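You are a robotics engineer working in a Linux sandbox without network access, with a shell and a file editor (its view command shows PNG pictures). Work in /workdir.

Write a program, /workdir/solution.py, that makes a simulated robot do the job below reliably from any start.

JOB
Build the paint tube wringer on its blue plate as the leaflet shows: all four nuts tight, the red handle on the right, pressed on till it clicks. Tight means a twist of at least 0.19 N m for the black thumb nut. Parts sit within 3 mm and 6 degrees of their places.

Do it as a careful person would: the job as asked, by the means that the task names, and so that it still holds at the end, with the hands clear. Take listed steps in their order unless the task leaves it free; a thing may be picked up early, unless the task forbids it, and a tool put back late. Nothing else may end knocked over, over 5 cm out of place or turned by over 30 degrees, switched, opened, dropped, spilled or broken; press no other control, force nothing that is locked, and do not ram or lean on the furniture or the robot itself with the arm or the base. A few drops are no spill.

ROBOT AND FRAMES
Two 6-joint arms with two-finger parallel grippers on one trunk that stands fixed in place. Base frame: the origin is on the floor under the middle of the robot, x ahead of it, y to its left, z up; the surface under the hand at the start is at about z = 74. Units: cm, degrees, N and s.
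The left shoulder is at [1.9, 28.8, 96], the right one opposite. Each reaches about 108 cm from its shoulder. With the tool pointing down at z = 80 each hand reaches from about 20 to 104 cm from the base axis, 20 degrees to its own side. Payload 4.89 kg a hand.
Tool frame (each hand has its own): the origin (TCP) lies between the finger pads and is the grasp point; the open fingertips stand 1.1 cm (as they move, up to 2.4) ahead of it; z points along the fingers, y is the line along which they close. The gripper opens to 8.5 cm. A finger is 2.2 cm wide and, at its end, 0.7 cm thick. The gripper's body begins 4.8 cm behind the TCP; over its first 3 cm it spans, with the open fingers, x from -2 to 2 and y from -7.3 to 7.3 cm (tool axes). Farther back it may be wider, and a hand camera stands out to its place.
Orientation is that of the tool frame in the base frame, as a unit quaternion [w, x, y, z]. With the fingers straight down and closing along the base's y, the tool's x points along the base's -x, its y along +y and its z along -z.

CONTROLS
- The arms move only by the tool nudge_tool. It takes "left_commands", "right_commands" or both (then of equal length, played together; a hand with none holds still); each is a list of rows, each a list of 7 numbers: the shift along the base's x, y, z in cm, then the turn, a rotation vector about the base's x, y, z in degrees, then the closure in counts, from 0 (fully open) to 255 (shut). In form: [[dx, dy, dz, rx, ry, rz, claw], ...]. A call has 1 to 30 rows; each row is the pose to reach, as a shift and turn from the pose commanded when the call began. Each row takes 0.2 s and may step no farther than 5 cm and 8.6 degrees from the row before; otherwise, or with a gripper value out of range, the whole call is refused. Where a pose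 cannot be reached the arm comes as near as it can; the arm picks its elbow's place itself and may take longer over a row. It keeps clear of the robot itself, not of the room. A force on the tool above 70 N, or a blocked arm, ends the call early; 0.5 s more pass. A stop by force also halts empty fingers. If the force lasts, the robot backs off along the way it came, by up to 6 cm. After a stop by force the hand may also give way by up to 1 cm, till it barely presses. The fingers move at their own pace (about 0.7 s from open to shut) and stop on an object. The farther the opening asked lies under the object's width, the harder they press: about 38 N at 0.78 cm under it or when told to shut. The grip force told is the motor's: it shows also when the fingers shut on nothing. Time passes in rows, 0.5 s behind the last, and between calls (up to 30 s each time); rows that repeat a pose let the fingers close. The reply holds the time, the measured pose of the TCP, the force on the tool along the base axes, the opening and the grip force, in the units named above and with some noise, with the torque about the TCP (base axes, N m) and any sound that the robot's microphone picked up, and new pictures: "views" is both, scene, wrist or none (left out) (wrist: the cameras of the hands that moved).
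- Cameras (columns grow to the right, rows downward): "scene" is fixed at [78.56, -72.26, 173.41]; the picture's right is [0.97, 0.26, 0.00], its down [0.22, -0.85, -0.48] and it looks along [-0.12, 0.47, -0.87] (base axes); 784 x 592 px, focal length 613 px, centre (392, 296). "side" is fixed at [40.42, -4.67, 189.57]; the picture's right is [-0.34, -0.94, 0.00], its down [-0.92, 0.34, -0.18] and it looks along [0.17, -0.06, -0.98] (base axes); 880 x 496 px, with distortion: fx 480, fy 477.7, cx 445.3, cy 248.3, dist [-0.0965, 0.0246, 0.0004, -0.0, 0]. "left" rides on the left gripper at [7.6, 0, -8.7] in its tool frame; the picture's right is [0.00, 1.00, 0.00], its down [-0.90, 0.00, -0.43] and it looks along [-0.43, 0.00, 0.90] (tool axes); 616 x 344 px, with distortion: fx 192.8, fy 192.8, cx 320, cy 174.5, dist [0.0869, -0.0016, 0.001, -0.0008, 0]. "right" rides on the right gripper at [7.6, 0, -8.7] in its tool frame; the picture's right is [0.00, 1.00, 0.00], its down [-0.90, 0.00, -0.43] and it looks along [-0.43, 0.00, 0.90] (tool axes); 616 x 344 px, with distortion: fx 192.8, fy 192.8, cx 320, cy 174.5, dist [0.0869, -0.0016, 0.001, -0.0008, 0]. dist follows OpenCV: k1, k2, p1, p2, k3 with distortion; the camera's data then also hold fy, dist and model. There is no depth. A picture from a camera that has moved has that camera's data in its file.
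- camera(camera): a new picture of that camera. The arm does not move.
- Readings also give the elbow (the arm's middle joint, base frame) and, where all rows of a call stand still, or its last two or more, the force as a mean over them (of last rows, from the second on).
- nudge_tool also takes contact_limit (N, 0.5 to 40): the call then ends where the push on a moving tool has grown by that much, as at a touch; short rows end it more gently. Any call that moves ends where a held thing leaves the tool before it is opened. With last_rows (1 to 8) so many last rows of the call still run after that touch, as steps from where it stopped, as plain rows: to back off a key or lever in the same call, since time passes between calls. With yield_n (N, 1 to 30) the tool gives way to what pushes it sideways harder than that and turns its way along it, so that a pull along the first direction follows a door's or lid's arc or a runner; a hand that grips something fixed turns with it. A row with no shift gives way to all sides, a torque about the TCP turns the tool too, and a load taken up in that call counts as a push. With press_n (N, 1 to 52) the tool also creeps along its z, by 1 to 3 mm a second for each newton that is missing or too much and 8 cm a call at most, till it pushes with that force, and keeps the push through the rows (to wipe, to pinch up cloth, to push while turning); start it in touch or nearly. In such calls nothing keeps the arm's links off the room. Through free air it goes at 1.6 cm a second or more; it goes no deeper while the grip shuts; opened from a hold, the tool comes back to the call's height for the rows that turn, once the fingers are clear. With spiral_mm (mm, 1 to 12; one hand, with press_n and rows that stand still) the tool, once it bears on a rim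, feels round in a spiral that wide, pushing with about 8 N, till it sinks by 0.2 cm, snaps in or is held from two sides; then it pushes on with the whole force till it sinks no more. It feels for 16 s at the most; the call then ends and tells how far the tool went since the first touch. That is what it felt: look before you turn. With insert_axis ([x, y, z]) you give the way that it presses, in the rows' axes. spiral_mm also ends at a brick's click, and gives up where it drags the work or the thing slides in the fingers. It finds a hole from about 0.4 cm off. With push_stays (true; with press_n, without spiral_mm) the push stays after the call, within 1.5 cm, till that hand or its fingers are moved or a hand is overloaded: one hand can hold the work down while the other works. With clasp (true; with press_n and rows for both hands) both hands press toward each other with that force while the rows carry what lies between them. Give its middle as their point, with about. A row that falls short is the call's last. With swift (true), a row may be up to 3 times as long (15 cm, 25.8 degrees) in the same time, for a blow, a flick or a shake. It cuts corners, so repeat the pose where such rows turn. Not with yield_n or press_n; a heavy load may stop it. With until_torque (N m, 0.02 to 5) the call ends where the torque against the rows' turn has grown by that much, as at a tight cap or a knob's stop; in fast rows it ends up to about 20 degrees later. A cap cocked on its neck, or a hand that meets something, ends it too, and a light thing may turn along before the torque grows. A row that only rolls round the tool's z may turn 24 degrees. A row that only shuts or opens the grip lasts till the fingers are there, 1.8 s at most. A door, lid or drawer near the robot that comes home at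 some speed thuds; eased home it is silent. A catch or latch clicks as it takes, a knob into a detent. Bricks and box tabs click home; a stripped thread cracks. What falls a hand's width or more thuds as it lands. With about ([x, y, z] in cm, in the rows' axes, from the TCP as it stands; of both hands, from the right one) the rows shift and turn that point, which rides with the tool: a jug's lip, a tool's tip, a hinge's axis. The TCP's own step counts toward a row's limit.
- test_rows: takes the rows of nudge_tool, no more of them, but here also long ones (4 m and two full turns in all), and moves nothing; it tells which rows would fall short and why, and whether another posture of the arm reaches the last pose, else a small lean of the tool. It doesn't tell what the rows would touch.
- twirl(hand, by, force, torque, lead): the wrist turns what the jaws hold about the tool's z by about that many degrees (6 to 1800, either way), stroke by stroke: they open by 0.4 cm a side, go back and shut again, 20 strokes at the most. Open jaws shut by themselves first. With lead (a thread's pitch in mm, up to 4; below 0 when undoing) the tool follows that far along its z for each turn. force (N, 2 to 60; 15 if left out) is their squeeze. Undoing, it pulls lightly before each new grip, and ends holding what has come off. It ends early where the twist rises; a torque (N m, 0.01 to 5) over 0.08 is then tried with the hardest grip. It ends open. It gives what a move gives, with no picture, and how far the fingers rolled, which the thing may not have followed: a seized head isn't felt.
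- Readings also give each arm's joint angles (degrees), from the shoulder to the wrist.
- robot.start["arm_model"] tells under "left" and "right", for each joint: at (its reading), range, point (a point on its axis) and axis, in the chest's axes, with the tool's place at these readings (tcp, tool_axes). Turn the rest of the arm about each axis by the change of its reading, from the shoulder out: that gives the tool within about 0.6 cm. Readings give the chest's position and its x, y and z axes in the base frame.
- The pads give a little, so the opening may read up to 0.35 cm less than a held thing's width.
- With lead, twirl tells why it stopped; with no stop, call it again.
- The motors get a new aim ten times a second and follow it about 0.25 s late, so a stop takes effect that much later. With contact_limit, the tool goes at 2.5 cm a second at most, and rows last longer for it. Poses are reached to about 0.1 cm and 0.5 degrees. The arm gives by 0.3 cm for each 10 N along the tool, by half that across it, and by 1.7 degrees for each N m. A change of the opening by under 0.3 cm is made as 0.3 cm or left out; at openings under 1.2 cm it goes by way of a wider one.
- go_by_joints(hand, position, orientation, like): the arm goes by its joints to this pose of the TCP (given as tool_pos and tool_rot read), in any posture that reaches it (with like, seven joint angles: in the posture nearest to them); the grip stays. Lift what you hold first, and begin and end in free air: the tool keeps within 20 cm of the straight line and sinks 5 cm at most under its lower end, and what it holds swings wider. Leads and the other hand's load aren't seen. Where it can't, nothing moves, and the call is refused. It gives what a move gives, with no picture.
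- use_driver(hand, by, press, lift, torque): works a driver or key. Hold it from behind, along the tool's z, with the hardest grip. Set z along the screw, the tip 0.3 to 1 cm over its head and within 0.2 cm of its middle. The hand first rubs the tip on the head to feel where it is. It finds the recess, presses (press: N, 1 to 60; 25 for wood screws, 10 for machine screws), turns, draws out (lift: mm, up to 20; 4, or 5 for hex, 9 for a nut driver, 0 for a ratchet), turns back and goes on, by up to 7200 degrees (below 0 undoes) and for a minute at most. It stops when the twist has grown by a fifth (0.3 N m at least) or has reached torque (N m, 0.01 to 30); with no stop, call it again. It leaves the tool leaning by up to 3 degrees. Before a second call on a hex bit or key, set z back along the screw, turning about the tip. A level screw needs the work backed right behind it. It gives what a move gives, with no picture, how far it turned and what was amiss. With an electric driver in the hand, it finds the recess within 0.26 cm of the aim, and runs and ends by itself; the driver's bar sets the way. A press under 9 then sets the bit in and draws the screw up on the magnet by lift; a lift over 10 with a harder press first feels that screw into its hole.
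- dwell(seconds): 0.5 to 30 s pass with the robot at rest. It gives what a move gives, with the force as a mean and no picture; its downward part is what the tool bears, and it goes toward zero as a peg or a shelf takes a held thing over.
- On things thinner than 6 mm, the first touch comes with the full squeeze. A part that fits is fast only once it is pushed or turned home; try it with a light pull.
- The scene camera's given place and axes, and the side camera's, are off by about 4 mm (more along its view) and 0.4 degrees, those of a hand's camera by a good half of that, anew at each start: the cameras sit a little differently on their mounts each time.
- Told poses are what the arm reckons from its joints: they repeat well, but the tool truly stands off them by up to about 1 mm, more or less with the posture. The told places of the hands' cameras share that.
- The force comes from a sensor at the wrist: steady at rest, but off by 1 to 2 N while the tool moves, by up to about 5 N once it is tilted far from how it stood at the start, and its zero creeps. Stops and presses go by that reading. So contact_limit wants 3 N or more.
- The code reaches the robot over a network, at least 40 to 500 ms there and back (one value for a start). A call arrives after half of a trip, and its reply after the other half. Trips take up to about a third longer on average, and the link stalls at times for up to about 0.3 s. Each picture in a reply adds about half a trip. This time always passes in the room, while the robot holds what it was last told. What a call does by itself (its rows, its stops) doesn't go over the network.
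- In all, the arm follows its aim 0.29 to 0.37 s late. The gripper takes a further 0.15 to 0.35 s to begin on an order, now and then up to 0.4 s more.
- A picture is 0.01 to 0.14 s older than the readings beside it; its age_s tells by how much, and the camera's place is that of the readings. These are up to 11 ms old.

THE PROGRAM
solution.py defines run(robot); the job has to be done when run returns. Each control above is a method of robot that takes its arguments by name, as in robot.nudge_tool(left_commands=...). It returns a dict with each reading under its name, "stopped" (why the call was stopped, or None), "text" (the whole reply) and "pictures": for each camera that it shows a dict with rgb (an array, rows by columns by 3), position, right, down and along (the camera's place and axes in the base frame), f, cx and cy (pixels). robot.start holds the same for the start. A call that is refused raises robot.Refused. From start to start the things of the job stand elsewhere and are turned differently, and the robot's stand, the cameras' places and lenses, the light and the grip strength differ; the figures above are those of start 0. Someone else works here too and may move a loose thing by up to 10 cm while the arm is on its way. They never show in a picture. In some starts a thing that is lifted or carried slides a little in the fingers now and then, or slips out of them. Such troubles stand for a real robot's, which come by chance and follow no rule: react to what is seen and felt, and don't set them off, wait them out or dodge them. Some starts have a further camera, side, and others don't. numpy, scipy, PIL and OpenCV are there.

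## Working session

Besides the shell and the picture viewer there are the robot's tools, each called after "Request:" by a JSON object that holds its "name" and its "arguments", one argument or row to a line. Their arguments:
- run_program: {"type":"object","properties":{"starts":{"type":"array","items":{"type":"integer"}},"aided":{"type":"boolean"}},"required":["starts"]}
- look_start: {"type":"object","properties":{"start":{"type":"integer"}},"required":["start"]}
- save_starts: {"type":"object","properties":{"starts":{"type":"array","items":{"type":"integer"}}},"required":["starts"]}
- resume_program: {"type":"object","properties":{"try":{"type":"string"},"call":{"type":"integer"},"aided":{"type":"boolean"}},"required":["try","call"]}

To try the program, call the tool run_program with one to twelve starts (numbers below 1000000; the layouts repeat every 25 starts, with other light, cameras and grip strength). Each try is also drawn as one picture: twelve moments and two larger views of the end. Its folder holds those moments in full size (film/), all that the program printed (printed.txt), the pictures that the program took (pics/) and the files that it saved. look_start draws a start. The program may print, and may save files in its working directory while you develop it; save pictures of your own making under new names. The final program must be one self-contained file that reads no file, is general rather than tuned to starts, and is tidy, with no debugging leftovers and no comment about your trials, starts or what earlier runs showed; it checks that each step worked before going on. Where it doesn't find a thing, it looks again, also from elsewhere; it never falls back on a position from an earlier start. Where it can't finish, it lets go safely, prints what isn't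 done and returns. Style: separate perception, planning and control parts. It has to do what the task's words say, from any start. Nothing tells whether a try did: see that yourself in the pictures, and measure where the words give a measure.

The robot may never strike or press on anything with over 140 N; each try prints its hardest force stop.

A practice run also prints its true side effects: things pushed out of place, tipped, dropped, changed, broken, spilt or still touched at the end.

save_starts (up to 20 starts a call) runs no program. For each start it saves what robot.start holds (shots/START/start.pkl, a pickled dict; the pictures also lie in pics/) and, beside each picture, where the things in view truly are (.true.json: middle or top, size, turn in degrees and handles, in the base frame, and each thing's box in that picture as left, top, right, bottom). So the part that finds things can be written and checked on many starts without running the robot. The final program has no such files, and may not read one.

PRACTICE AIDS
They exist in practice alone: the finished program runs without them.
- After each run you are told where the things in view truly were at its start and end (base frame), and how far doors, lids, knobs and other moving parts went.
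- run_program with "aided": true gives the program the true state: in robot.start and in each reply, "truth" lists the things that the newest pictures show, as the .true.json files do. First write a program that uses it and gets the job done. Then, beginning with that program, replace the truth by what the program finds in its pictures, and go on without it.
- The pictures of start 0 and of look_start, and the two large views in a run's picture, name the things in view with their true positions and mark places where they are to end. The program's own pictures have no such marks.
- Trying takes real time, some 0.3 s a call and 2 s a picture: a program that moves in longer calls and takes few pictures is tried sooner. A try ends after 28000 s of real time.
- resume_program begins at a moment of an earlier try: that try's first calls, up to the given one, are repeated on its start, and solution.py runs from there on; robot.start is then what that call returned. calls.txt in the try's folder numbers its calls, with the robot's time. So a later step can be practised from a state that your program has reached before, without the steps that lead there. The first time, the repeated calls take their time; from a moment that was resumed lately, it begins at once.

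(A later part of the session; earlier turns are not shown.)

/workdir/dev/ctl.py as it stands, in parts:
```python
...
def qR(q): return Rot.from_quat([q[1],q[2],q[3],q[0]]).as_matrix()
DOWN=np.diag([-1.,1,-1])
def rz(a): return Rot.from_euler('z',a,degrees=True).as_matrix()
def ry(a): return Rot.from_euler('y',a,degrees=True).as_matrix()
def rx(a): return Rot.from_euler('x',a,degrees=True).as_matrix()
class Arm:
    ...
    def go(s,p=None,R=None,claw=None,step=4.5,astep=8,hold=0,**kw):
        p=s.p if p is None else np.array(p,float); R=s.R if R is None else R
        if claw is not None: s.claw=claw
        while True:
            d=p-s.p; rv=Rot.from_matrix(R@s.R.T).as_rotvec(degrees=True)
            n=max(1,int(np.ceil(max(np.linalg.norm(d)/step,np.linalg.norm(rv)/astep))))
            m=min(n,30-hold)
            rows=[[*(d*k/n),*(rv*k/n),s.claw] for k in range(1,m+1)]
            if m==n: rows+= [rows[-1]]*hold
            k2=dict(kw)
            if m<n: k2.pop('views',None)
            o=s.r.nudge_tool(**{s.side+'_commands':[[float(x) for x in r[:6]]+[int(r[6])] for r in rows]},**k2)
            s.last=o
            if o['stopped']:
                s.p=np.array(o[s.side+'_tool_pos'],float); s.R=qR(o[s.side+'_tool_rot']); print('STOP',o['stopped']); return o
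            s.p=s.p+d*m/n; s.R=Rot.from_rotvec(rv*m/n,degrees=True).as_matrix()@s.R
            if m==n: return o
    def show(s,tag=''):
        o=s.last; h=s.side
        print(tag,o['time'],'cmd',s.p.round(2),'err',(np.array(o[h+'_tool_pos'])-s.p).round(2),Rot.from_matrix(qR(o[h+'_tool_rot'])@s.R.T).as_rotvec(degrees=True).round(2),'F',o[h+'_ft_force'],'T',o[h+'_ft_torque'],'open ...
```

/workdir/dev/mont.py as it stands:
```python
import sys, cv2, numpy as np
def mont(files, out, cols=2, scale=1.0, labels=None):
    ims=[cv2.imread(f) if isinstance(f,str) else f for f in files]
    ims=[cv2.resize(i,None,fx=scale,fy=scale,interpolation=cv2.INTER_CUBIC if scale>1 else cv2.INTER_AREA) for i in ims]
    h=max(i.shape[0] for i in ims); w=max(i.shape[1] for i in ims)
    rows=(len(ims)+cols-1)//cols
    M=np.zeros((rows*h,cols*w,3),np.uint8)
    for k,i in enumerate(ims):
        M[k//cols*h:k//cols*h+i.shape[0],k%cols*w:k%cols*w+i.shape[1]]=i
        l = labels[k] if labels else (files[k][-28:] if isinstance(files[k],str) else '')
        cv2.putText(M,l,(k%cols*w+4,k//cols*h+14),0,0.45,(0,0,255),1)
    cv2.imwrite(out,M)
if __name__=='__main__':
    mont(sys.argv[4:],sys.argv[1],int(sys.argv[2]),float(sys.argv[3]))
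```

View /workdir/v/leaf.png

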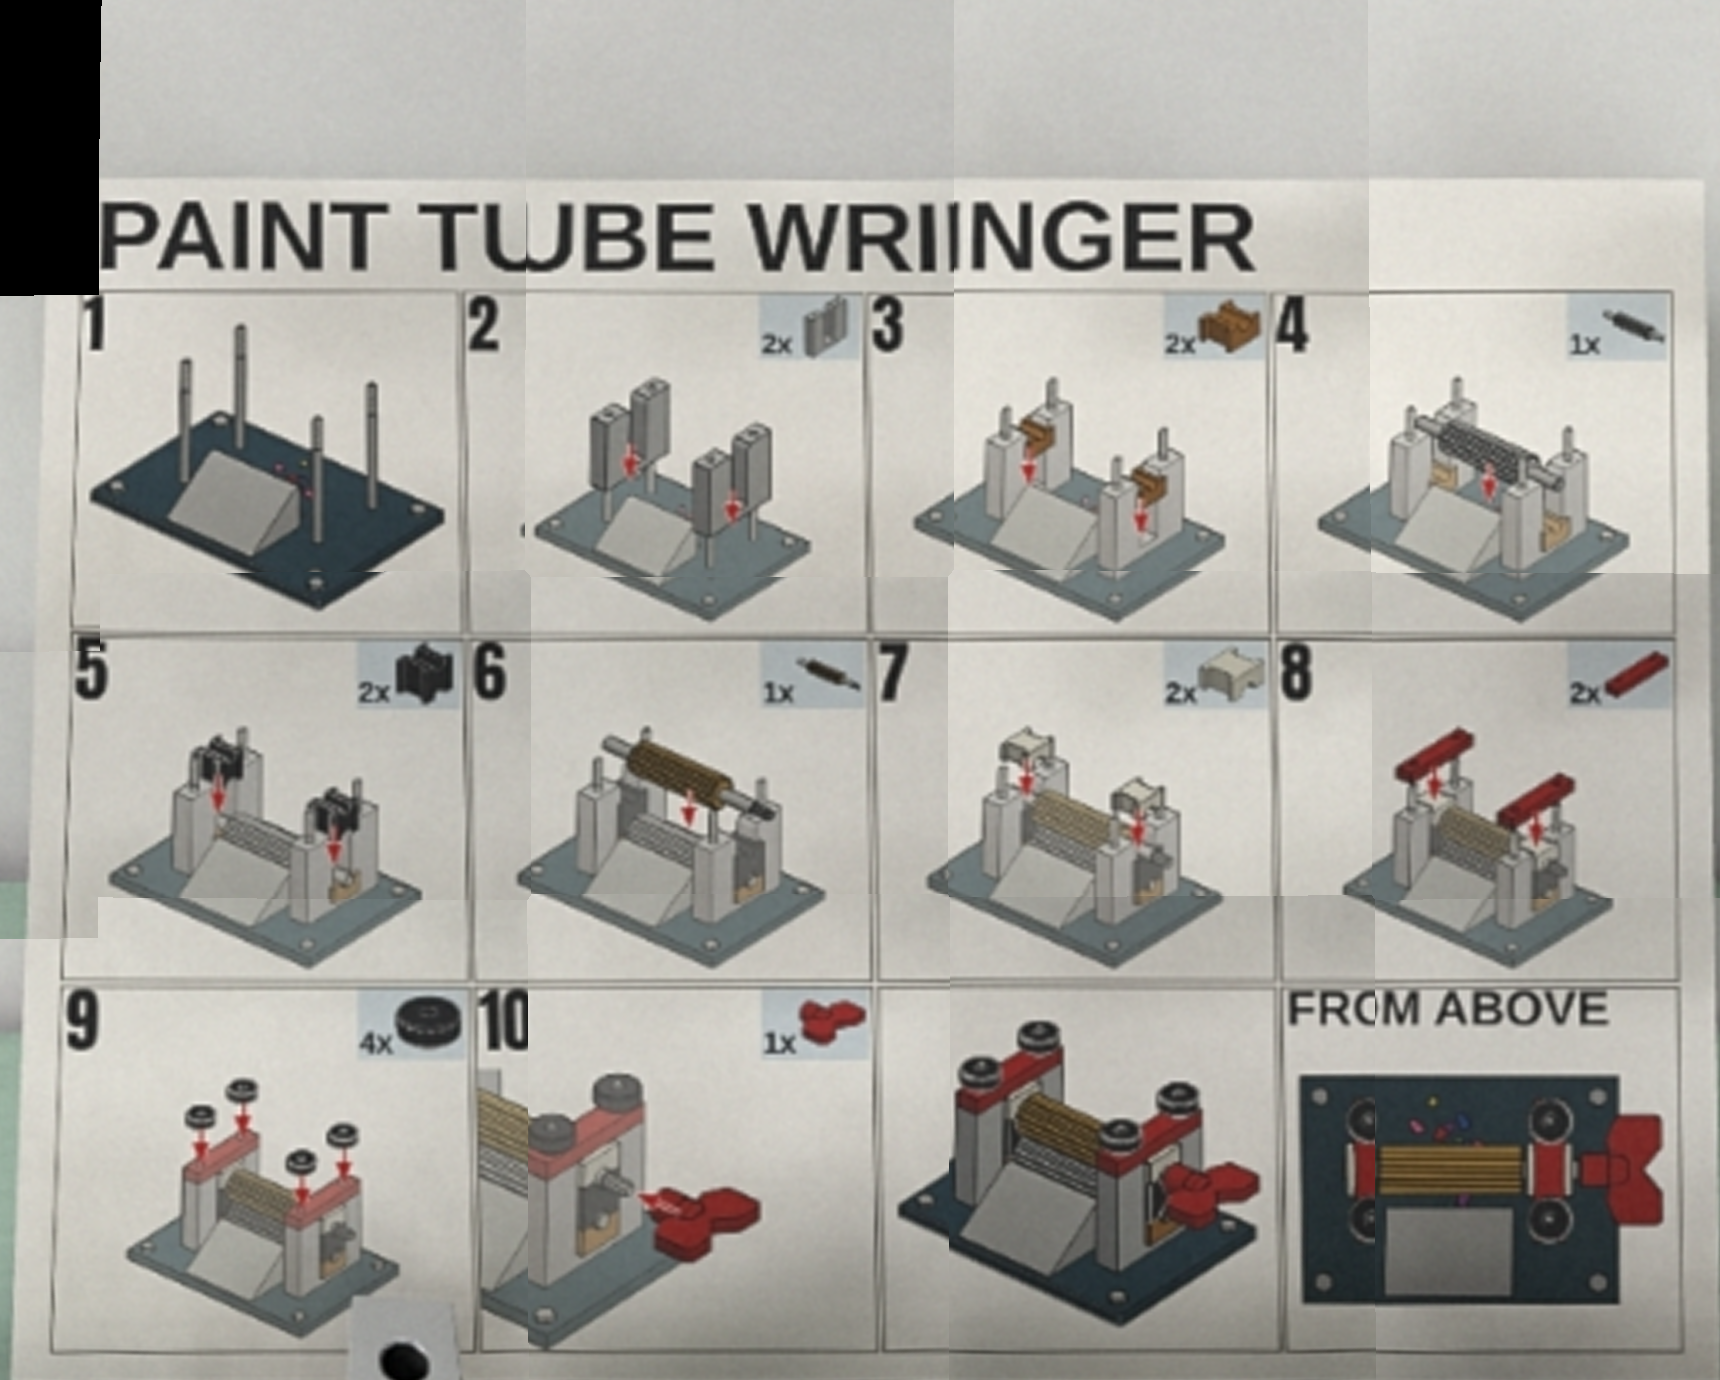

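View /workdir/v/b.png

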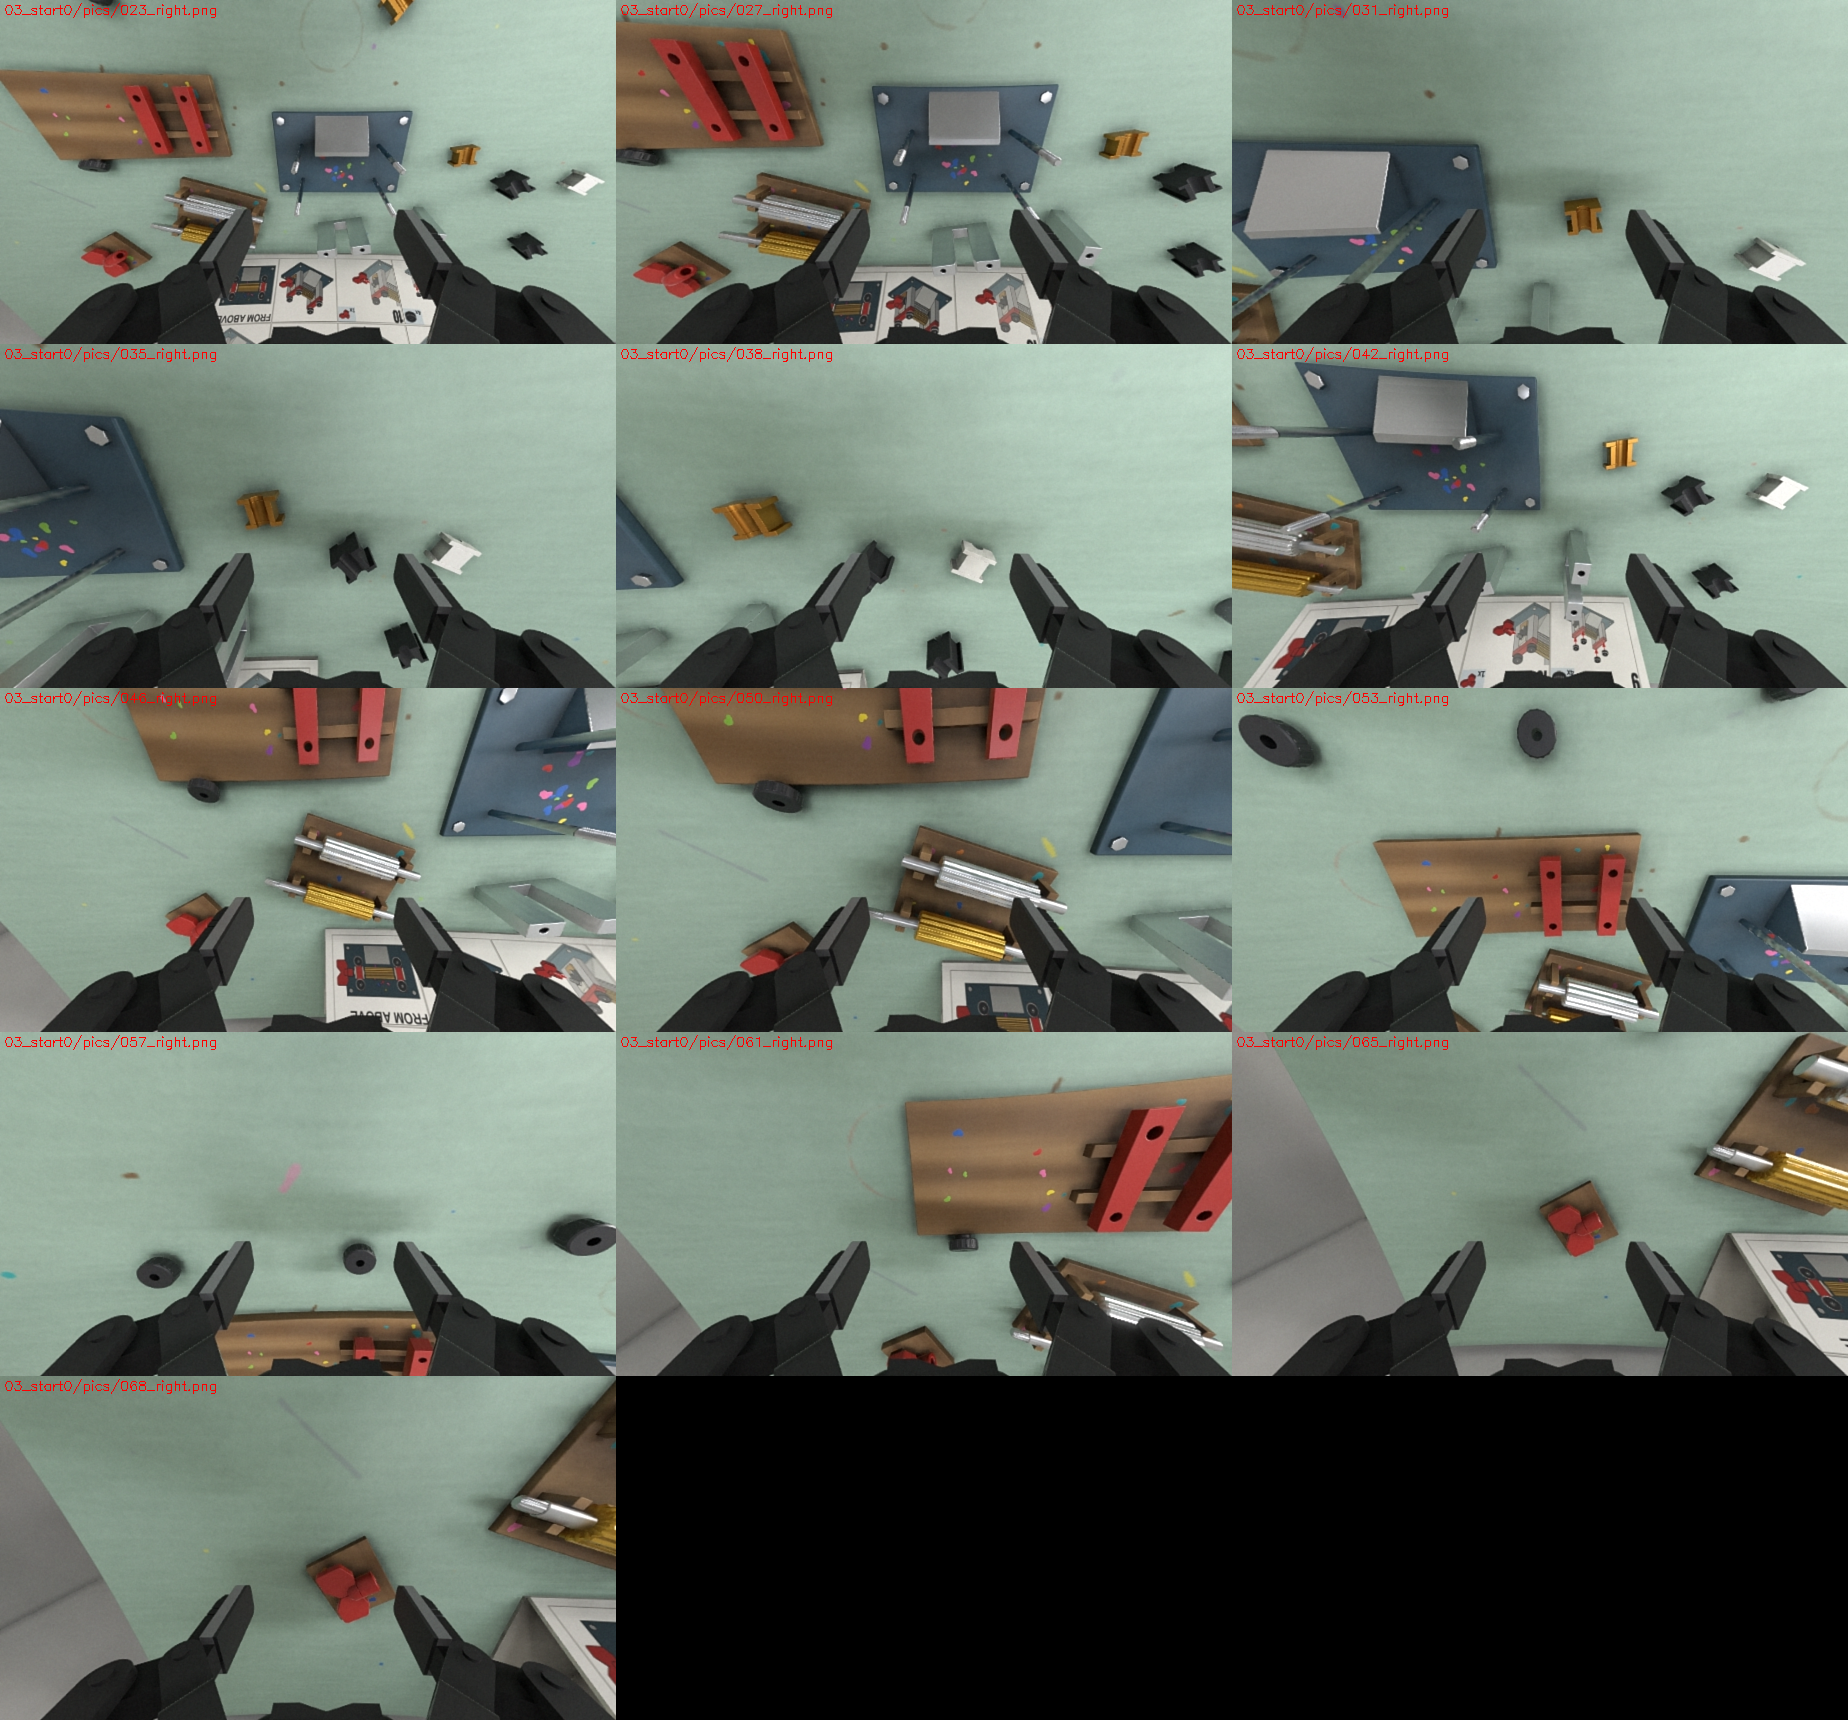

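```bash
cd /workdir; python3 - <<'E'
import sys; sys.path.insert(0,'/workdir/dev')
from cam import *; from mont import mont
def crop(n,u,v,w=60,k=5):
    i=cv2.imread(f'runs/003_start0/pics/{n:03d}_right.png'); u=max(u,w); v=max(v,w)
    return cv2.resize(i[v-w:v+w,u-w:u+w],None,fx=k,fy=k,interpolation=cv2.INTER_CUBIC)
ims=[crop(31,352,215),crop(35,260,168),crop(38,137,175),crop(35,352,215),crop(38,356,218),crop(42,388,110),crop(68,352,215),crop(68,550,135),crop(57,360,228)]
mont(ims,'v/a.png',3,1)
E
```

```text
(no output)
```

View /workdir/v/a.png

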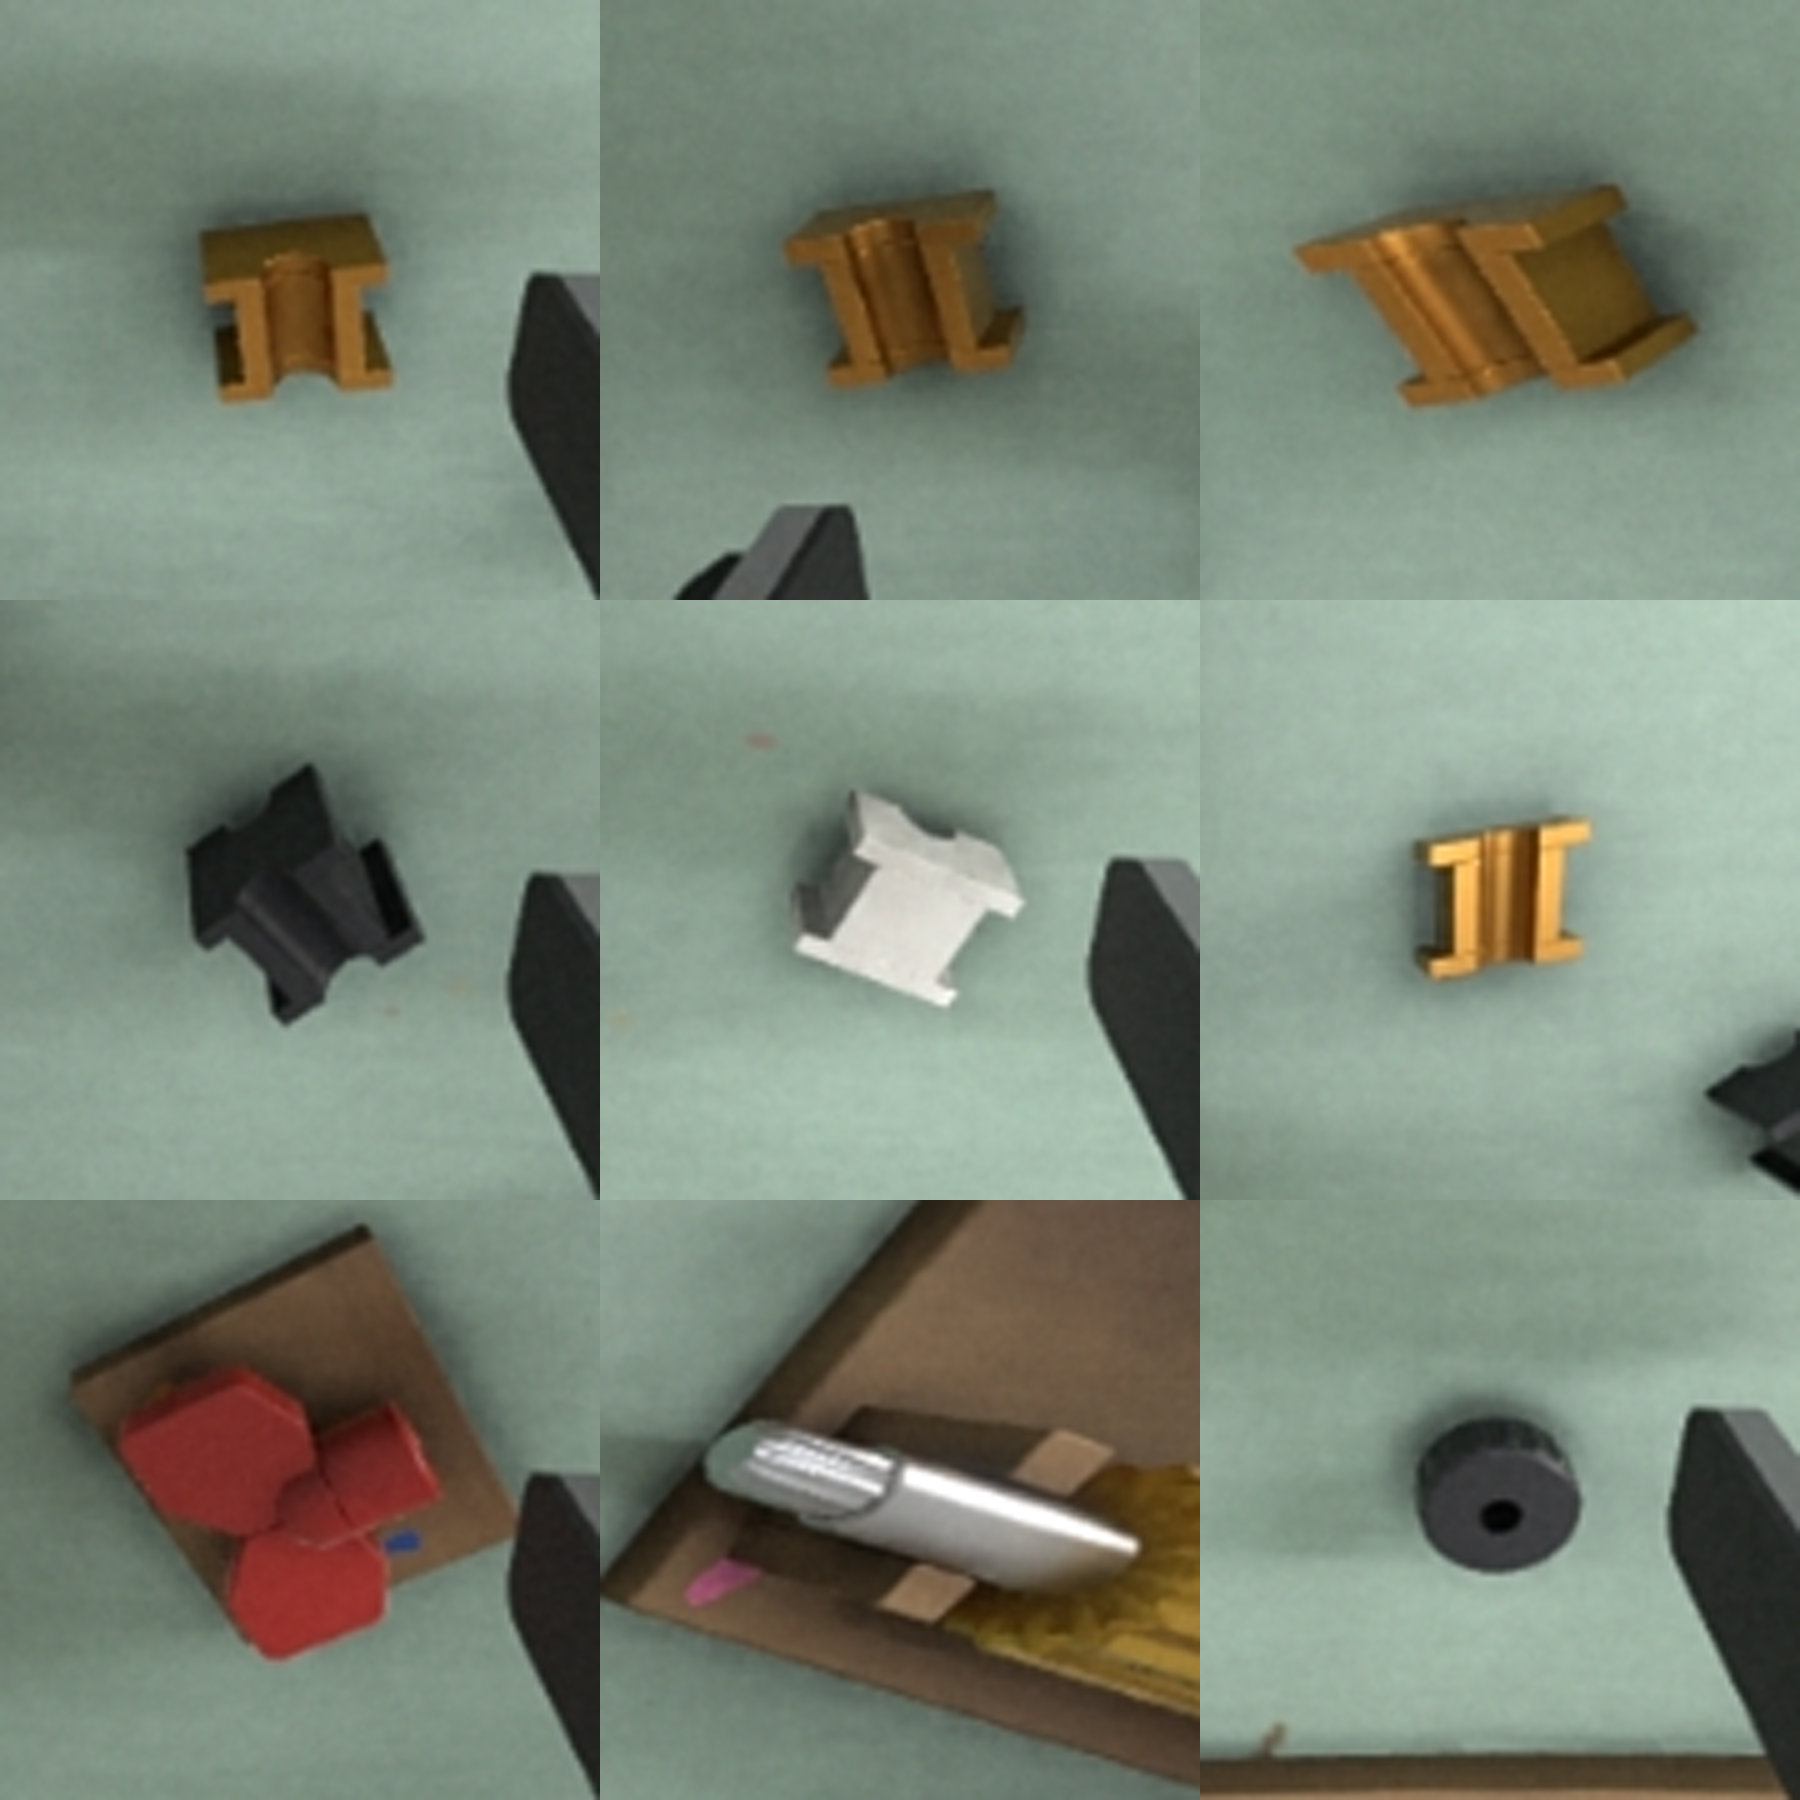

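```bash
cd /workdir
python3 - <<'E'
s=open('/workdir/dev/ctl.py').read()
s=s.replace("            s.p=s.p+d*m/n;","            if 'short' in o['text']: print(o['text'][:600])\n            s.p=s.p+d*m/n;")
s=s.replace("            if m==n: return o","            q=np.array(o[s.side+'_tool_pos'],float)\n            if np.linalg.norm(q-s.p)>0.8: print('RESYNC',q-s.p,o['text'][:300],o['text'][-300:]); s.p=q; s.R=qR(o[s.side+'_tool_rot']); return o\n            if m==n: return o")
open('/workdir/dev/ctl.py','w').write(s)
E
cat dev/ctl.py > solution.py; cat >> solution.py <<'E'
import time,pickle
def run(robot):
    L=Arm(robot,'left'); A=Arm(robot,'right')
    log=[]
    def shot(A,p,R,tag,claw=None):
        A.go(p,R,views='wrist',hold=2,claw=claw); o=A.last
        log.append((tag,A.side,o['pictures'][A.side],o[A.side+'_tool_pos'],o[A.side+'_tool_rot'],o[A.side+'_opening'],o[A.side+'_joint angles']))
        A.show(tag)
    L.go([55,45,110])
    A.go([72,-14,100],DOWN); A.show()
    for k in range(3):
        A.last=robot.dwell(seconds=0.5); A.show('dwell')
    for d in [0.03,0.03,0.03,0.03,-0.03,-0.03,-0.03,-0.03,0.1,-0.1]:
        A.go(A.p+[d,d,d]); A.show('small')
    for yaw in [0,-60,-120,-90,60,120,90]:
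        shot(A,[73,-14,88],rz(yaw)@DOWN,'plate')
    for p in [(78,-14,86),(75,-9,85.5),(75,-19,85.5),(75,-14,96)]:
        shot(A,p,DOWN,'plate')
    shot(A,[70,-14,86],ry(-35)@DOWN,'plate')
    for c in [0,50,100,150,180,210,255,0]:
        A.go(claw=c,hold=5); shot(A,[55,-15,88],DOWN,'fingers')
    A.go([60,-15,92])
    for yaw in [0,45,-45,90,-90]:
        shot(A,[85,-13.3,86],rz(yaw)@DOWN,'cheek')
    A.go([80,-20,92],DOWN)
    for yaw in [0,-24,-110,66]:
        shot(A,[82.5,-33,83],rz(yaw)@DOWN,'rollers')
    A.go([85,-40,84],DOWN); shot(A,[88,-41,81],DOWN,'rollers')
    for yaw in [0,-70,70]:
        shot(A,[90.5,-51,80],rz(yaw)@DOWN,'handle')
    shot(A,[86,-51,82],rx(-30)@rz(-90)@DOWN,'handle')
    shot(A,[90,-50,81],rz(-70)@ry(-35)@DOWN,'handle')
    A.go([80,-45,88],DOWN)
    for yaw in [0,-90,90]:
        shot(A,[68,-34.4,80],rz(yaw)@DOWN,'bars')
    A.go([60,-38,82],DOWN)
    shot(A,[56.1,-37.7,77],DOWN,'nut'); shot(A,[60,-37.7,78],DOWN,'nut');shot(A,[56.1,-37.7,78],ry(-35)@DOWN,'nut')
    A.go([56,-20,84],DOWN)
    for yaw in [48,-42]:
        shot(A,[56.1,-9,78],rz(yaw)@DOWN,'bronze')
    shot(A,[56.1,-9,79],rz(48)@ry(-35)@DOWN,'bronze')
    A.go([56,-9,84],DOWN)
    for yaw in [-43,47]:
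        shot(A,[50.9,4.7,78],rz(yaw)@DOWN,'white')
    shot(A,[50.9,4.7,79],rz(-43)@ry(-35)@DOWN,'white')
    A.go([56,10,88],DOWN); A.go([76.6,9.9,88])
    for yaw in [41,-49]:
        shot(A,[76.6,9.9,80],rz(yaw)@DOWN,'black')
    shot(A,[76.6,9.9,80],rz(41)@ry(-30)@DOWN,'black')
    A.go([70,0,100],DOWN); A.go([55,-50,105])
    L.go([73,-14,100],DOWN)
    for yaw in [0,-60,-120,60,120]:
        shot(L,[73,-14,88],rz(yaw)@DOWN,'plate')
    shot(L,[75,-14,96],DOWN,'plate')
    pickle.dump(log,open('log.pkl','wb'))
E
```

```text
(no output)
```

Request:
{"name": "run_program", "arguments": {
  "starts": [0]
}}

```text
start 0: the program ran to its end; ended at 226 s after 91 calls; force stops 0; side effects: none; picture: runs/004_start0/film.png
truly, at the start (base frame, cm): wringer cheek middle [85.0, -13.3, 77.1], turned 10.0 degrees; bronze bearing block middle [56.1, -9.0, 74.7], turned 48.0 degrees; black spacer block middle [76.6, 9.9, 75.2], turned 41.0 degrees; white bearing block middle [50.9, 4.7, 74.7], turned -43.0 degrees; red bridge bar middle [67.7, -32.0, 76.1], turned -88.0 degrees; wringer cheek middle [85.2, -1.2, 77.1], turned 85.0 degrees; bronze bearing block middle [72.5, 2.8, 74.7], turned 8.0 degrees; black spacer block middle [87.6, 16.2, 75.2], turned -144.0 degrees; white bearing block middle [76.4, 18.2, 74.7], turned -25.0 degrees; red bridge bar middle [67.9, -36.8, 76.1], turned -88.0 degrees; silver roller middle [80.1, -31.8, 76.7], turned 136.0 degrees; gold roller middle [85.1, -34.5, 76.7], turned 116.0 degrees; black thumb nut middle [53.8, -23.7, 74.6], turned 23.0 degrees; black thumb nut middle [56.1, -37.7, 74.6], turned -56.0 degrees; black thumb nut middle [57.2, -52.9, 74.6], turned -55.0 degrees; black thumb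 nut middle [73.9, -46.4, 75.1], turned -178.0 degrees
truly, at the end (base frame, cm): wringer cheek middle [85.0, -13.3, 77.1], turned 10.0 degrees; bronze bearing block middle [56.1, -9.0, 74.7], turned 48.0 degrees; black spacer block middle [85.9, 7.2, 75.2], turned 37.0 degrees; white bearing block middle [50.9, 4.7, 74.7], turned -43.0 degrees; red bridge bar middle [67.7, -32.0, 76.1], turned -88.0 degrees; wringer cheek middle [85.2, -1.2, 77.1], turned 85.0 degrees; bronze bearing block middle [72.5, 2.8, 74.7], turned 8.0 degrees; black spacer block middle [87.6, 16.2, 75.2], turned -144.0 degrees; white bearing block middle [76.4, 18.2, 74.7], turned -25.0 degrees; red bridge bar middle [67.9, -36.8, 76.1], turned -88.0 degrees; silver roller middle [80.1, -31.8, 76.7], turned 136.0 degrees; gold roller middle [85.1, -34.5, 76.7], turned 116.0 degrees; black thumb nut middle [53.8, -23.7, 74.6], turned 23.0 degrees; black thumb nut middle [56.1, -37.7, 74.6], turned -56.0 degrees; black thumb nut middle [57.2, -52.9, 74.6], turned -55.0 degrees; black thumb nut middle [73.9, -46.4, 75.1], turned -178.0 degrees
6.5, 32.4, 0.0, 102.6, 135.1, 88.8, 175.3]
bronze 165.8 cmd [56.1 -9.  78. ] err [-0.03 -0.01  0.01] [-0.09  0.4  -0.2 ] F [-1.0, 0.0, -0.4] T [-0.02, -0.13, -0.01] open 8.53 0.1 [20.4, 32.5, 0.0, 106.4, 138.5, 90.0, 62.7]
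bronze 169.5 cmd [56.1 -9.  79. ] err [-0.04 -0.08 -0.02] [ 0.18 -0.32 -0.23] F [-1.5, 1.3, -0.3] T [-0.11, -0.2, -0.15] open 8.53 0.1 [12.3, 34.4, 0.0, 128.0, 192.5, 70.5, -30.1]
white 174.4 cmd [50.9  4.7 78. ] err [-0.04 -0.04  0.  ] [-0.32  0.13  0.04] F [-0.2, 0.0, -0.1] T [-0.04, -0.03, -0.01] open 8.53 0.1 [34.3, 37.1, 0.0, 97.6, 134.4, 90.2, 77.3]
white 178.2 cmd [50.9  4.7 78. ] err [-0.02 -0.03  0.02] [-0.27 -0.24  0.03] F [-0.7, -0.3, 0.0] T [0.03, -0.09, -0.02] open 8.53 0.1 [34.3, 37.0, 0.0, 98.0, 135.1, 90.4, -12.7]
white 181.9 cmd [50.9  4.7 79. ] err [-0.03 -0.03  0.02] [-0.08 -0.01 -0.08] F [-0.6, 0.4, -1.5] T [-0.17, -0.17, 0.01] open 8.53 0.0 [46.6, 41.7, 0.0, 95.9, 137.8, 125.0, 89.6]
black 188.5 cmd [76.6  9.9 80. ] err [-0.08 -0.11 -0.03] [-0.15  0.07 -0.14] F [-0.7, 0.7, 0.6] T [-0.12, -0.08, -0.02] open 8.53 0.0 [27.5, 65.1, 0.0, 39.2, 104.2, 90.2, -13.3]
black 192.2 cmd [76.6  9.9 80. ] err [-0.09 -0.09  0.  ] [-0.06  0.15 -0.03] F [-0.2, 0.5, 0.9] T [-0.1, -0.03, -0.01] open 8.53 0.0 [27.5, 65.2, 0.0, 39.0, 104.0, 90.0, 76.5]
black 195.9 cmd [76.6  9.9 80. ] err [-0.07 -0.03  0.  ] [-0.03 -0.16 -0.45] F [-0.8, 0.1, -0.4] T [0.01, -0.13, -0.02] open 8.53 0.0 [25.4, 54.9, 0.0, 73.5, 157.6, 82.5, -13.2]
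plate 207.1 cmd [ 73. -14.  88.] err [ 0.01 -0.03  0.01] [ 0.    0.   -0.11] F [0.1, -0.1, 1.2] T [0.0, 0.02, 0.02] open 8.53 0.0 [31.1, 61.4, 0.0, 34.6, 96.0, 90.0, 31.0]
plate 210.0 cmd [ 73. -14.  88.] err [ 0.   -0.04  0.02] [-0.1   0.06  0.1 ] F [0.0, 0.0, 0.3] T [0.0, 0.02, 0.01] open 8.53 0.0 [31.1, 61.5, 0.0, 34.5, 95.9, 89.9, -28.8]
plate 212.9 cmd [ 73. -14.  88.] err [-0.02  0.01  0.03] [-0.06  0.1   0.26] F [0.0, -0.2, 0.3] T [0.02, -0.02, 0.0] open 8.53 0.1 [31.1, 61.5, 0.0, 34.5, 95.8, 89.9, -88.6]
plate 218.8 cmd [ 73. -14.  88.] err [-0.03 -0.02  0.04] [0.1  0.06 0.26] F [0.3, 0.3, 0.3] T [-0.03, 0.03, 0.0] open 8.53 0.0 [31.1, 61.4, 0.0, 34.5, 95.9, 90.1, 91.3]
plate 221.8 cmd [ 73. -14.  88.] err [-0.04 -0.03  0.04] [0.11 0.2  0.25] F [0.0, 0.0, 0.4] T [-0.01, 0.01, 0.01] open 8.53 0.0 [31.1, 61.5, 0.0, 34.3, 95.6, 90.0, 151.3]
plate 226.1 cmd [ 75. -14.  96.] err [-0.01 -0.01 -0.02] [ 0.11 -0.23 -0.11] F [-0.1, 0.1, 0.1] T [-0.02, 0.0, -0.02] open 8.53 0.1 [30.4, 68.7, 0.0, 8.4, 77.2, 90.2, 30.4]
```

```bash
cd /workdir; ls runs/004_start0; cut -c1-175 runs/004_start0/printed.txt | head -72 | sed 's/ F \[.*open/ open/' | cut -c1-150
```

```text
calls.txt
film
film.png
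log.pkl
pics
printed.txt
solution.py
 5.1 cmd [ 72. -14. 100.] err [-0.01  0.03  0.03] [-0.    0.11 -0.  ] open 8.53 0.1 [12.2, 31.3, 0.0, 70.5, 101.8, 90.0, 12.3]
dwell 6.2 cmd [ 72. -14. 100.] err [ 0.01 -0.01  0.01] [ 0.11 -0.11  0.  ] open 8.53 0.0 [12.2, 31.3, 0.0, 70.7, 102.0, 89.9, 12.2]
dwell 7.4 cmd [ 72. -14. 100.] err [ 0.01 -0.01  0.01] [ 0.11 -0.11  0.  ] open 8.53 0.1 [12.2, 31.3, 0.0, 70.7, 102.0, 89.9, 12.2]
dwell 8.6 cmd [ 72. -14. 100.] err [ 0.01 -0.01  0.01] [ 0.11 -0.11  0.  ] open 8.53 0.2 [12.2, 31.3, 0.0, 70.7, 102.0, 89.9, 12.2]
small 9.6 cmd [ 72.03 -13.97 100.03] err [-0.02 -0.04 -0.02] [ 0.11 -0.11  0.  ] open 8.53 0.0 [12.2, 31.3, 0.0, 70.7, 102.0, 89.9, 1
small 10.7 cmd [ 72.06 -13.94 100.06] err [-0.02 -0.08  0.01] [ 0.11 -0.11  0.  ] open 8.53 0.1 [12.2, 31.3, 0.0, 70.6, 101.9, 89.9,
small 11.7 cmd [ 72.09 -13.91 100.09] err [0.   0.04 0.02] [ 0.11 -0.11  0.  ] open 8.53 0.0 [12.3, 31.4, 0.0, 70.3, 101.8, 90.0, 1
small 12.7 cmd [ 72.12 -13.88 100.12] err [-0.03  0.   -0.01] [ 0.11 -0.11  0.  ] open 8.53 0.1 [12.3, 31.4, 0.0, 70.3, 101.8, 89.9
small 13.8 cmd [ 72.09 -13.91 100.09] err [0.   0.03 0.02] [ 0.11 -0.11  0.  ] open 8.53 0.0 [12.3, 31.4, 0.0, 70.3, 101.8, 89.9, 1
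small 14.8 cmd [ 72.06 -13.94 100.06] err [-0.01 -0.03 -0.02] [ 0.11 -0.11  0.  ] open 8.53 0.0 [12.2, 31.3, 0.0, 70.6, 102.0, 89.9, 
small 15.9 cmd [ 72.03 -13.97 100.03] err [0.02 0.02 0.  ] [ 0.11 -0.    0.  ] open 8.53 0.0 [12.2, 31.3, 0.0, 70.5, 101.9, 89.9, 12.
small 16.9 cmd [ 72. -14. 100.] err [-0.04  0.01  0.03] [ 0.11 -0.    0.  ] open 8.53 0.1 [12.2, 31.2, 0.0, 70.8, 102.0, 89.9, 12.2
small 18.0 cmd [ 72.1 -13.9 100.1] err [ 0.02 -0.03 -0.04] [ 0.11 -0.11  0.  ] open 8.53 0.0 [12.2, 31.4, 0.0, 70.4, 101.9, 89.9, 1
small 19.0 cmd [ 72. -14. 100.] err [-0.05  0.02 -0.05] [ 0.11 -0.    0.  ] open 8.53 0.0 [12.2, 31.2, 0.0, 70.8, 102.1, 89.9, 12.2]
plate 20.9 cmd [ 73. -14.  88.] err [-0.02  0.02  0.02] [ 0.11 -0.    0.  ] open 8.53 0.0 [12.0, 38.0, 0.0, 78.2, 116.2, 90.0, 12.1]
plate 23.8 cmd [ 73. -14.  88.] err [-0.02  0.01 -0.02] [-0.16 -0.04 -0.  ] open 8.53 0.0 [12.1, 38.0, 0.0, 78.2, 116.3, 90.1, 72.1]
plate 26.7 cmd [ 73. -14.  88.] err [0.   0.01 0.  ] [-0.1  -0.06  0.16] open 8.53 0.0 [12.1, 38.1, 0.0, 78.0, 116.1, 90.1, 132.0]
plate 28.8 cmd [ 73. -14.  88.] err [0.   0.01 0.  ] [-0.08 -0.08 -0.  ] open 8.53 0.1 [12.1, 38.0, 0.0, 78.1, 116.2, 90.1, 102.1]
plate 33.9 cmd [ 73. -14.  88.] err [0.01 0.   0.  ] [0.2  0.11 0.1 ] open 8.53 0.0 [12.0, 38.1, 0.0, 78.0, 116.0, 89.8, -48.1]
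plate 36.9 cmd [ 73. -14.  88.] err [0.02 0.   0.02] [ 0.02  0.26 -0.26] open 8.53 0.0 [12.0, 38.2, 0.0, 77.8, 115.7, 89.9, -107.8]
plate 39.0 cmd [ 73. -14.  88.] err [-0.01 -0.01  0.  ] [0.08 0.08 0.16] open 8.53 0.0 [12.0, 38.0, 0.0, 78.1, 116.1, 89.9, -78.1]
plate 42.7 cmd [ 78. -14.  86.] err [-0.01 -0.02 -0.04] [0.11 0.23 0.23] open 8.53 0.1 [11.2, 45.3, 0.0, 68.3, 113.4, 89.9, 11.0]
plate 44.4 cmd [75.  -9.  85.5] err [-0.02 -0.01  0.04] [0.11 0.23 0.23] open 8.53 0.0 [15.4, 44.5, 0.0, 70.5, 114.9, 89.9, 15.2]
plate 46.3 cmd [ 75.  -19.   85.5] err [ 0.   -0.03  0.  ] [0.11 0.23 0.23] open 8.53 0.0 [7.7, 39.8, 0.0, 79.1, 118.7, 89.9, 7.5]
plate 48.2 cmd [ 75. -14.  96.] err [-0.02  0.01  0.01] [0.11 0.23 0.23] open 8.53 0.1 [11.7, 36.6, 0.0, 68.0, 104.4, 89.9, 11.4]
plate 50.5 cmd [ 70. -14.  86.] err [-0.04 -0.02 -0.03] [0.22 0.09 0.07] open 8.53 0.0 [15.6, 33.8, 0.0, 108.7, 176.4, 98.6, 12.9]
fingers 54.9 cmd [ 55. -15.  88.] err [-0.04 -0.01  0.03] [0.23 0.11 0.23] open 8.53 0.1 [14.9, 18.3, 0.0, 109.6, 127.9, 89.8, 14.7]
fingers 58.8 cmd [ 55. -15.  88.] err [-0.03 -0.01  0.02] [0.23 0.11 0.23] open 6.84 0.0 [14.9, 18.3, 0.0, 109.6, 127.9, 89.8, 14.7]
fingers 62.8 cmd [ 55. -15.  88.] err [-0.03 -0.01  0.02] [0.23 0.11 0.23] open 5.18 0.1 [14.9, 18.3, 0.0, 109.6, 127.9, 89.8, 14.7]
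fingers 66.7 cmd [ 55. -15.  88.] err [-0.03 -0.01  0.02] [0.23 0.11 0.23] open 3.53 0.0 [14.9, 18.3, 0.0, 109.6, 127.9, 89.8, 14.7]
fingers 70.7 cmd [ 55. -15.  88.] err [-0.03 -0.01  0.02] [0.23 0.11 0.23] open 2.52 0.0 [14.9, 18.3, 0.0, 109.6, 127.9, 89.8, 14.7]
fingers 74.5 cmd [ 55. -15.  88.] err [-0.03 -0.01  0.02] [0.23 0.11 0.23] open 1.51 0.1 [14.9, 18.3, 0.0, 109.6, 127.9, 89.8, 14.7]
fingers 78.4 cmd [ 55. -15.  88.] err [-0.03 -0.01  0.02] [0.23 0.11 0.23] open 0.0 28.8 [14.9, 18.3, 0.0, 109.6, 127.9, 89.8, 14.7]
fingers 82.8 cmd [ 55. -15.  88.] err [-0.03 -0.01  0.02] [0.23 0.11 0.23] open 8.53 0.0 [14.9, 18.3, 0.0, 109.6, 127.9, 89.8, 14.7]
cheek 86.5 cmd [ 85.  -13.3  86. ] err [-0.05  0.03  0.  ] [0.23 0.11 0.23] open 8.53 0.1 [10.7, 55.5, 0.0, 49.1, 104.5, 89.8, 10.5]
cheek 89.1 cmd [ 85.  -13.3  86. ] err [-0.05  0.04  0.02] [ 0.12  0.3  -0.23] open 8.53 0.1 [10.8, 55.6, 0.0, 48.8, 104.2, 89.8, -3
cheek 92.8 cmd [ 85.  -13.3  86. ] err [-0.04 -0.01  0.03] [ 0.21 -0.09  0.08] open 8.53 0.0 [10.7, 55.3, 0.0, 49.5, 104.9, 89.8, 55
cheek 97.6 cmd [ 85.  -13.3  86. ] err [-0.05  0.01  0.03] [-0.08  0.08  0.  ] open 8.53 0.0 [10.8, 55.5, 0.0, 49.0, 104.4, 90.1, -7
cheek 103.5 cmd [ 85.  -13.3  86. ] err [-0.06  0.03  0.03] [ 0.08  0.08 -0.16] open 8.53 0.2 [10.8, 55.4, 0.0, 49.1, 104.5, 89.9, 100
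rollers 108.9 cmd [ 82.5 -33.   83. ] err [ 0.   -0.02 -0.01] [ 0.11 -0.11 -0.  ] open 8.53 0.0 [-3.4, 46.8, 0.0, 70.5, 117.3, 89.9,
rollers 111.0 cmd [ 82.5 -33.   83. ] err [ 0.    0.   -0.02] [ 0.09 -0.14  0.1 ] open 8.53 0.0 [-3.3, 46.7, 0.0, 70.5, 117.4, 90.0,
rollers 114.5 cmd [ 82.5 -33.   83. ] err [ 0.    0.01 -0.02] [-0.16  0.03  0.21] open 8.53 0.1 [-3.3, 46.8, 0.0, 70.4, 117.2, 90.1, 1
rollers 120.5 cmd [ 82.5 -33.   83. ] err [ 0.01  0.03 -0.02] [0.19 0.12 0.08] open 8.53 0.0 [-3.3, 46.8, 0.0, 70.3, 116.9, 89.8, -69
rollers 124.6 cmd [ 88. -41.  81.] err [-0.02 -0.02 -0.04] [ 0.11  0.34 -0.23] open 8.53 0.0 [-8.7, 55.1, 0.0, 57.6, 112.4, 89.9, -
handle 126.6 cmd [ 90.5 -51.   80. ] err [ 0.01 -0.07  0.02] [ 0.11  0.34 -0.23] open 8.53 0.0 [-15.2, 60.4, 0.0, 48.5, 108.6, 90.0,
handle 129.7 cmd [ 90.5 -51.   80. ] err [ 0.03 -0.05  0.06] [ 0.25 -0.04 -0.05] open 8.53 0.1 [-15.2, 60.3, 0.0, 48.8, 109.0, 89.8
handle 134.6 cmd [ 90.5 -51.   80. ] err [0.02 0.01 0.02] [-0.04  0.25 -0.11] open 8.53 0.0 [-15.1, 60.4, 0.0, 48.6, 108.8, 90.1, -85
handle 140.1 cmd [ 86. -51.  82.] err [-0.05 -0.04  0.01] [ 0.    0.16 -0.04] open 8.53 0.0 [-7.4, 54.2, 0.0, 64.0, 122.2, 119.7, 81
handle 142.1 cmd [ 90. -50.  81.] err [-0.03 -0.01  0.04] [-0.01 -0.05  0.17] open 8.53 0.0 [-6.1, 57.1, 0.0, 65.6, 139.8, 121.0, 59.
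bars 147.0 cmd [ 68.  -34.4  80. ] err [ 0.02  0.   -0.02] [-0.  0.  0.] open 8.53 0.0 [-5.4, 32.9, 0.0, 101.6, 134.5, 90.0, -5.4]
bars 150.8 cmd [ 68.  -34.4  80. ] err [ 0.01  0.01 -0.02] [-0.    0.    0.16] open 8.53 0.1 [-5.4, 32.9, 0.0, 101.6, 134.5, 90.0, 84
time: 154.1
left_tool_pos: [54.96, 44.98, 110.03]
left_tool_rot: [0.0, 0.001, 1.0, 0.0]
left_ft_force: [0.0, 0.2, 0.3]
left_ft_torque: [-0.05, 0.01, -0.01]
left_opening: 8.53
left_grasp_force: 0.1
left_joint angles: [-19.3, -2.4, 0.0, 98.6, 96.2, 90.0, -19.4]
left_elbow: [4.51, 40.69, 138.51]
right_tool_pos: [67.94, -34.52, 80.0]
right_tool_rot: [-0.001, 1.0, -0.007, 0.0]
right_ft_force: [-1.2, 0.3, -0.2]
right_ft_torque: [-0.06, -0.17, -0.02]
right_opening: 8.53
right_grasp_force: 0.1
right_joint angles: [-5.6, 32.8, 0.0, 101.8, 134.6, 89.9, 175.3]
right_elbow: [29.01, -43.52, 131.7]
right ha
bars 154.1 cmd [ 68.  -34.4  80. ] err [-0.06 -0.12  0.  ] [ 0.09 -0.09 89.2 ] open 8.53 0.1 [-5.6, 32.8, 0.0, 101.8, 134.6, 89.9, 
time: 155.2
left_tool_pos: [54.96, 44.98, 110.02]
```

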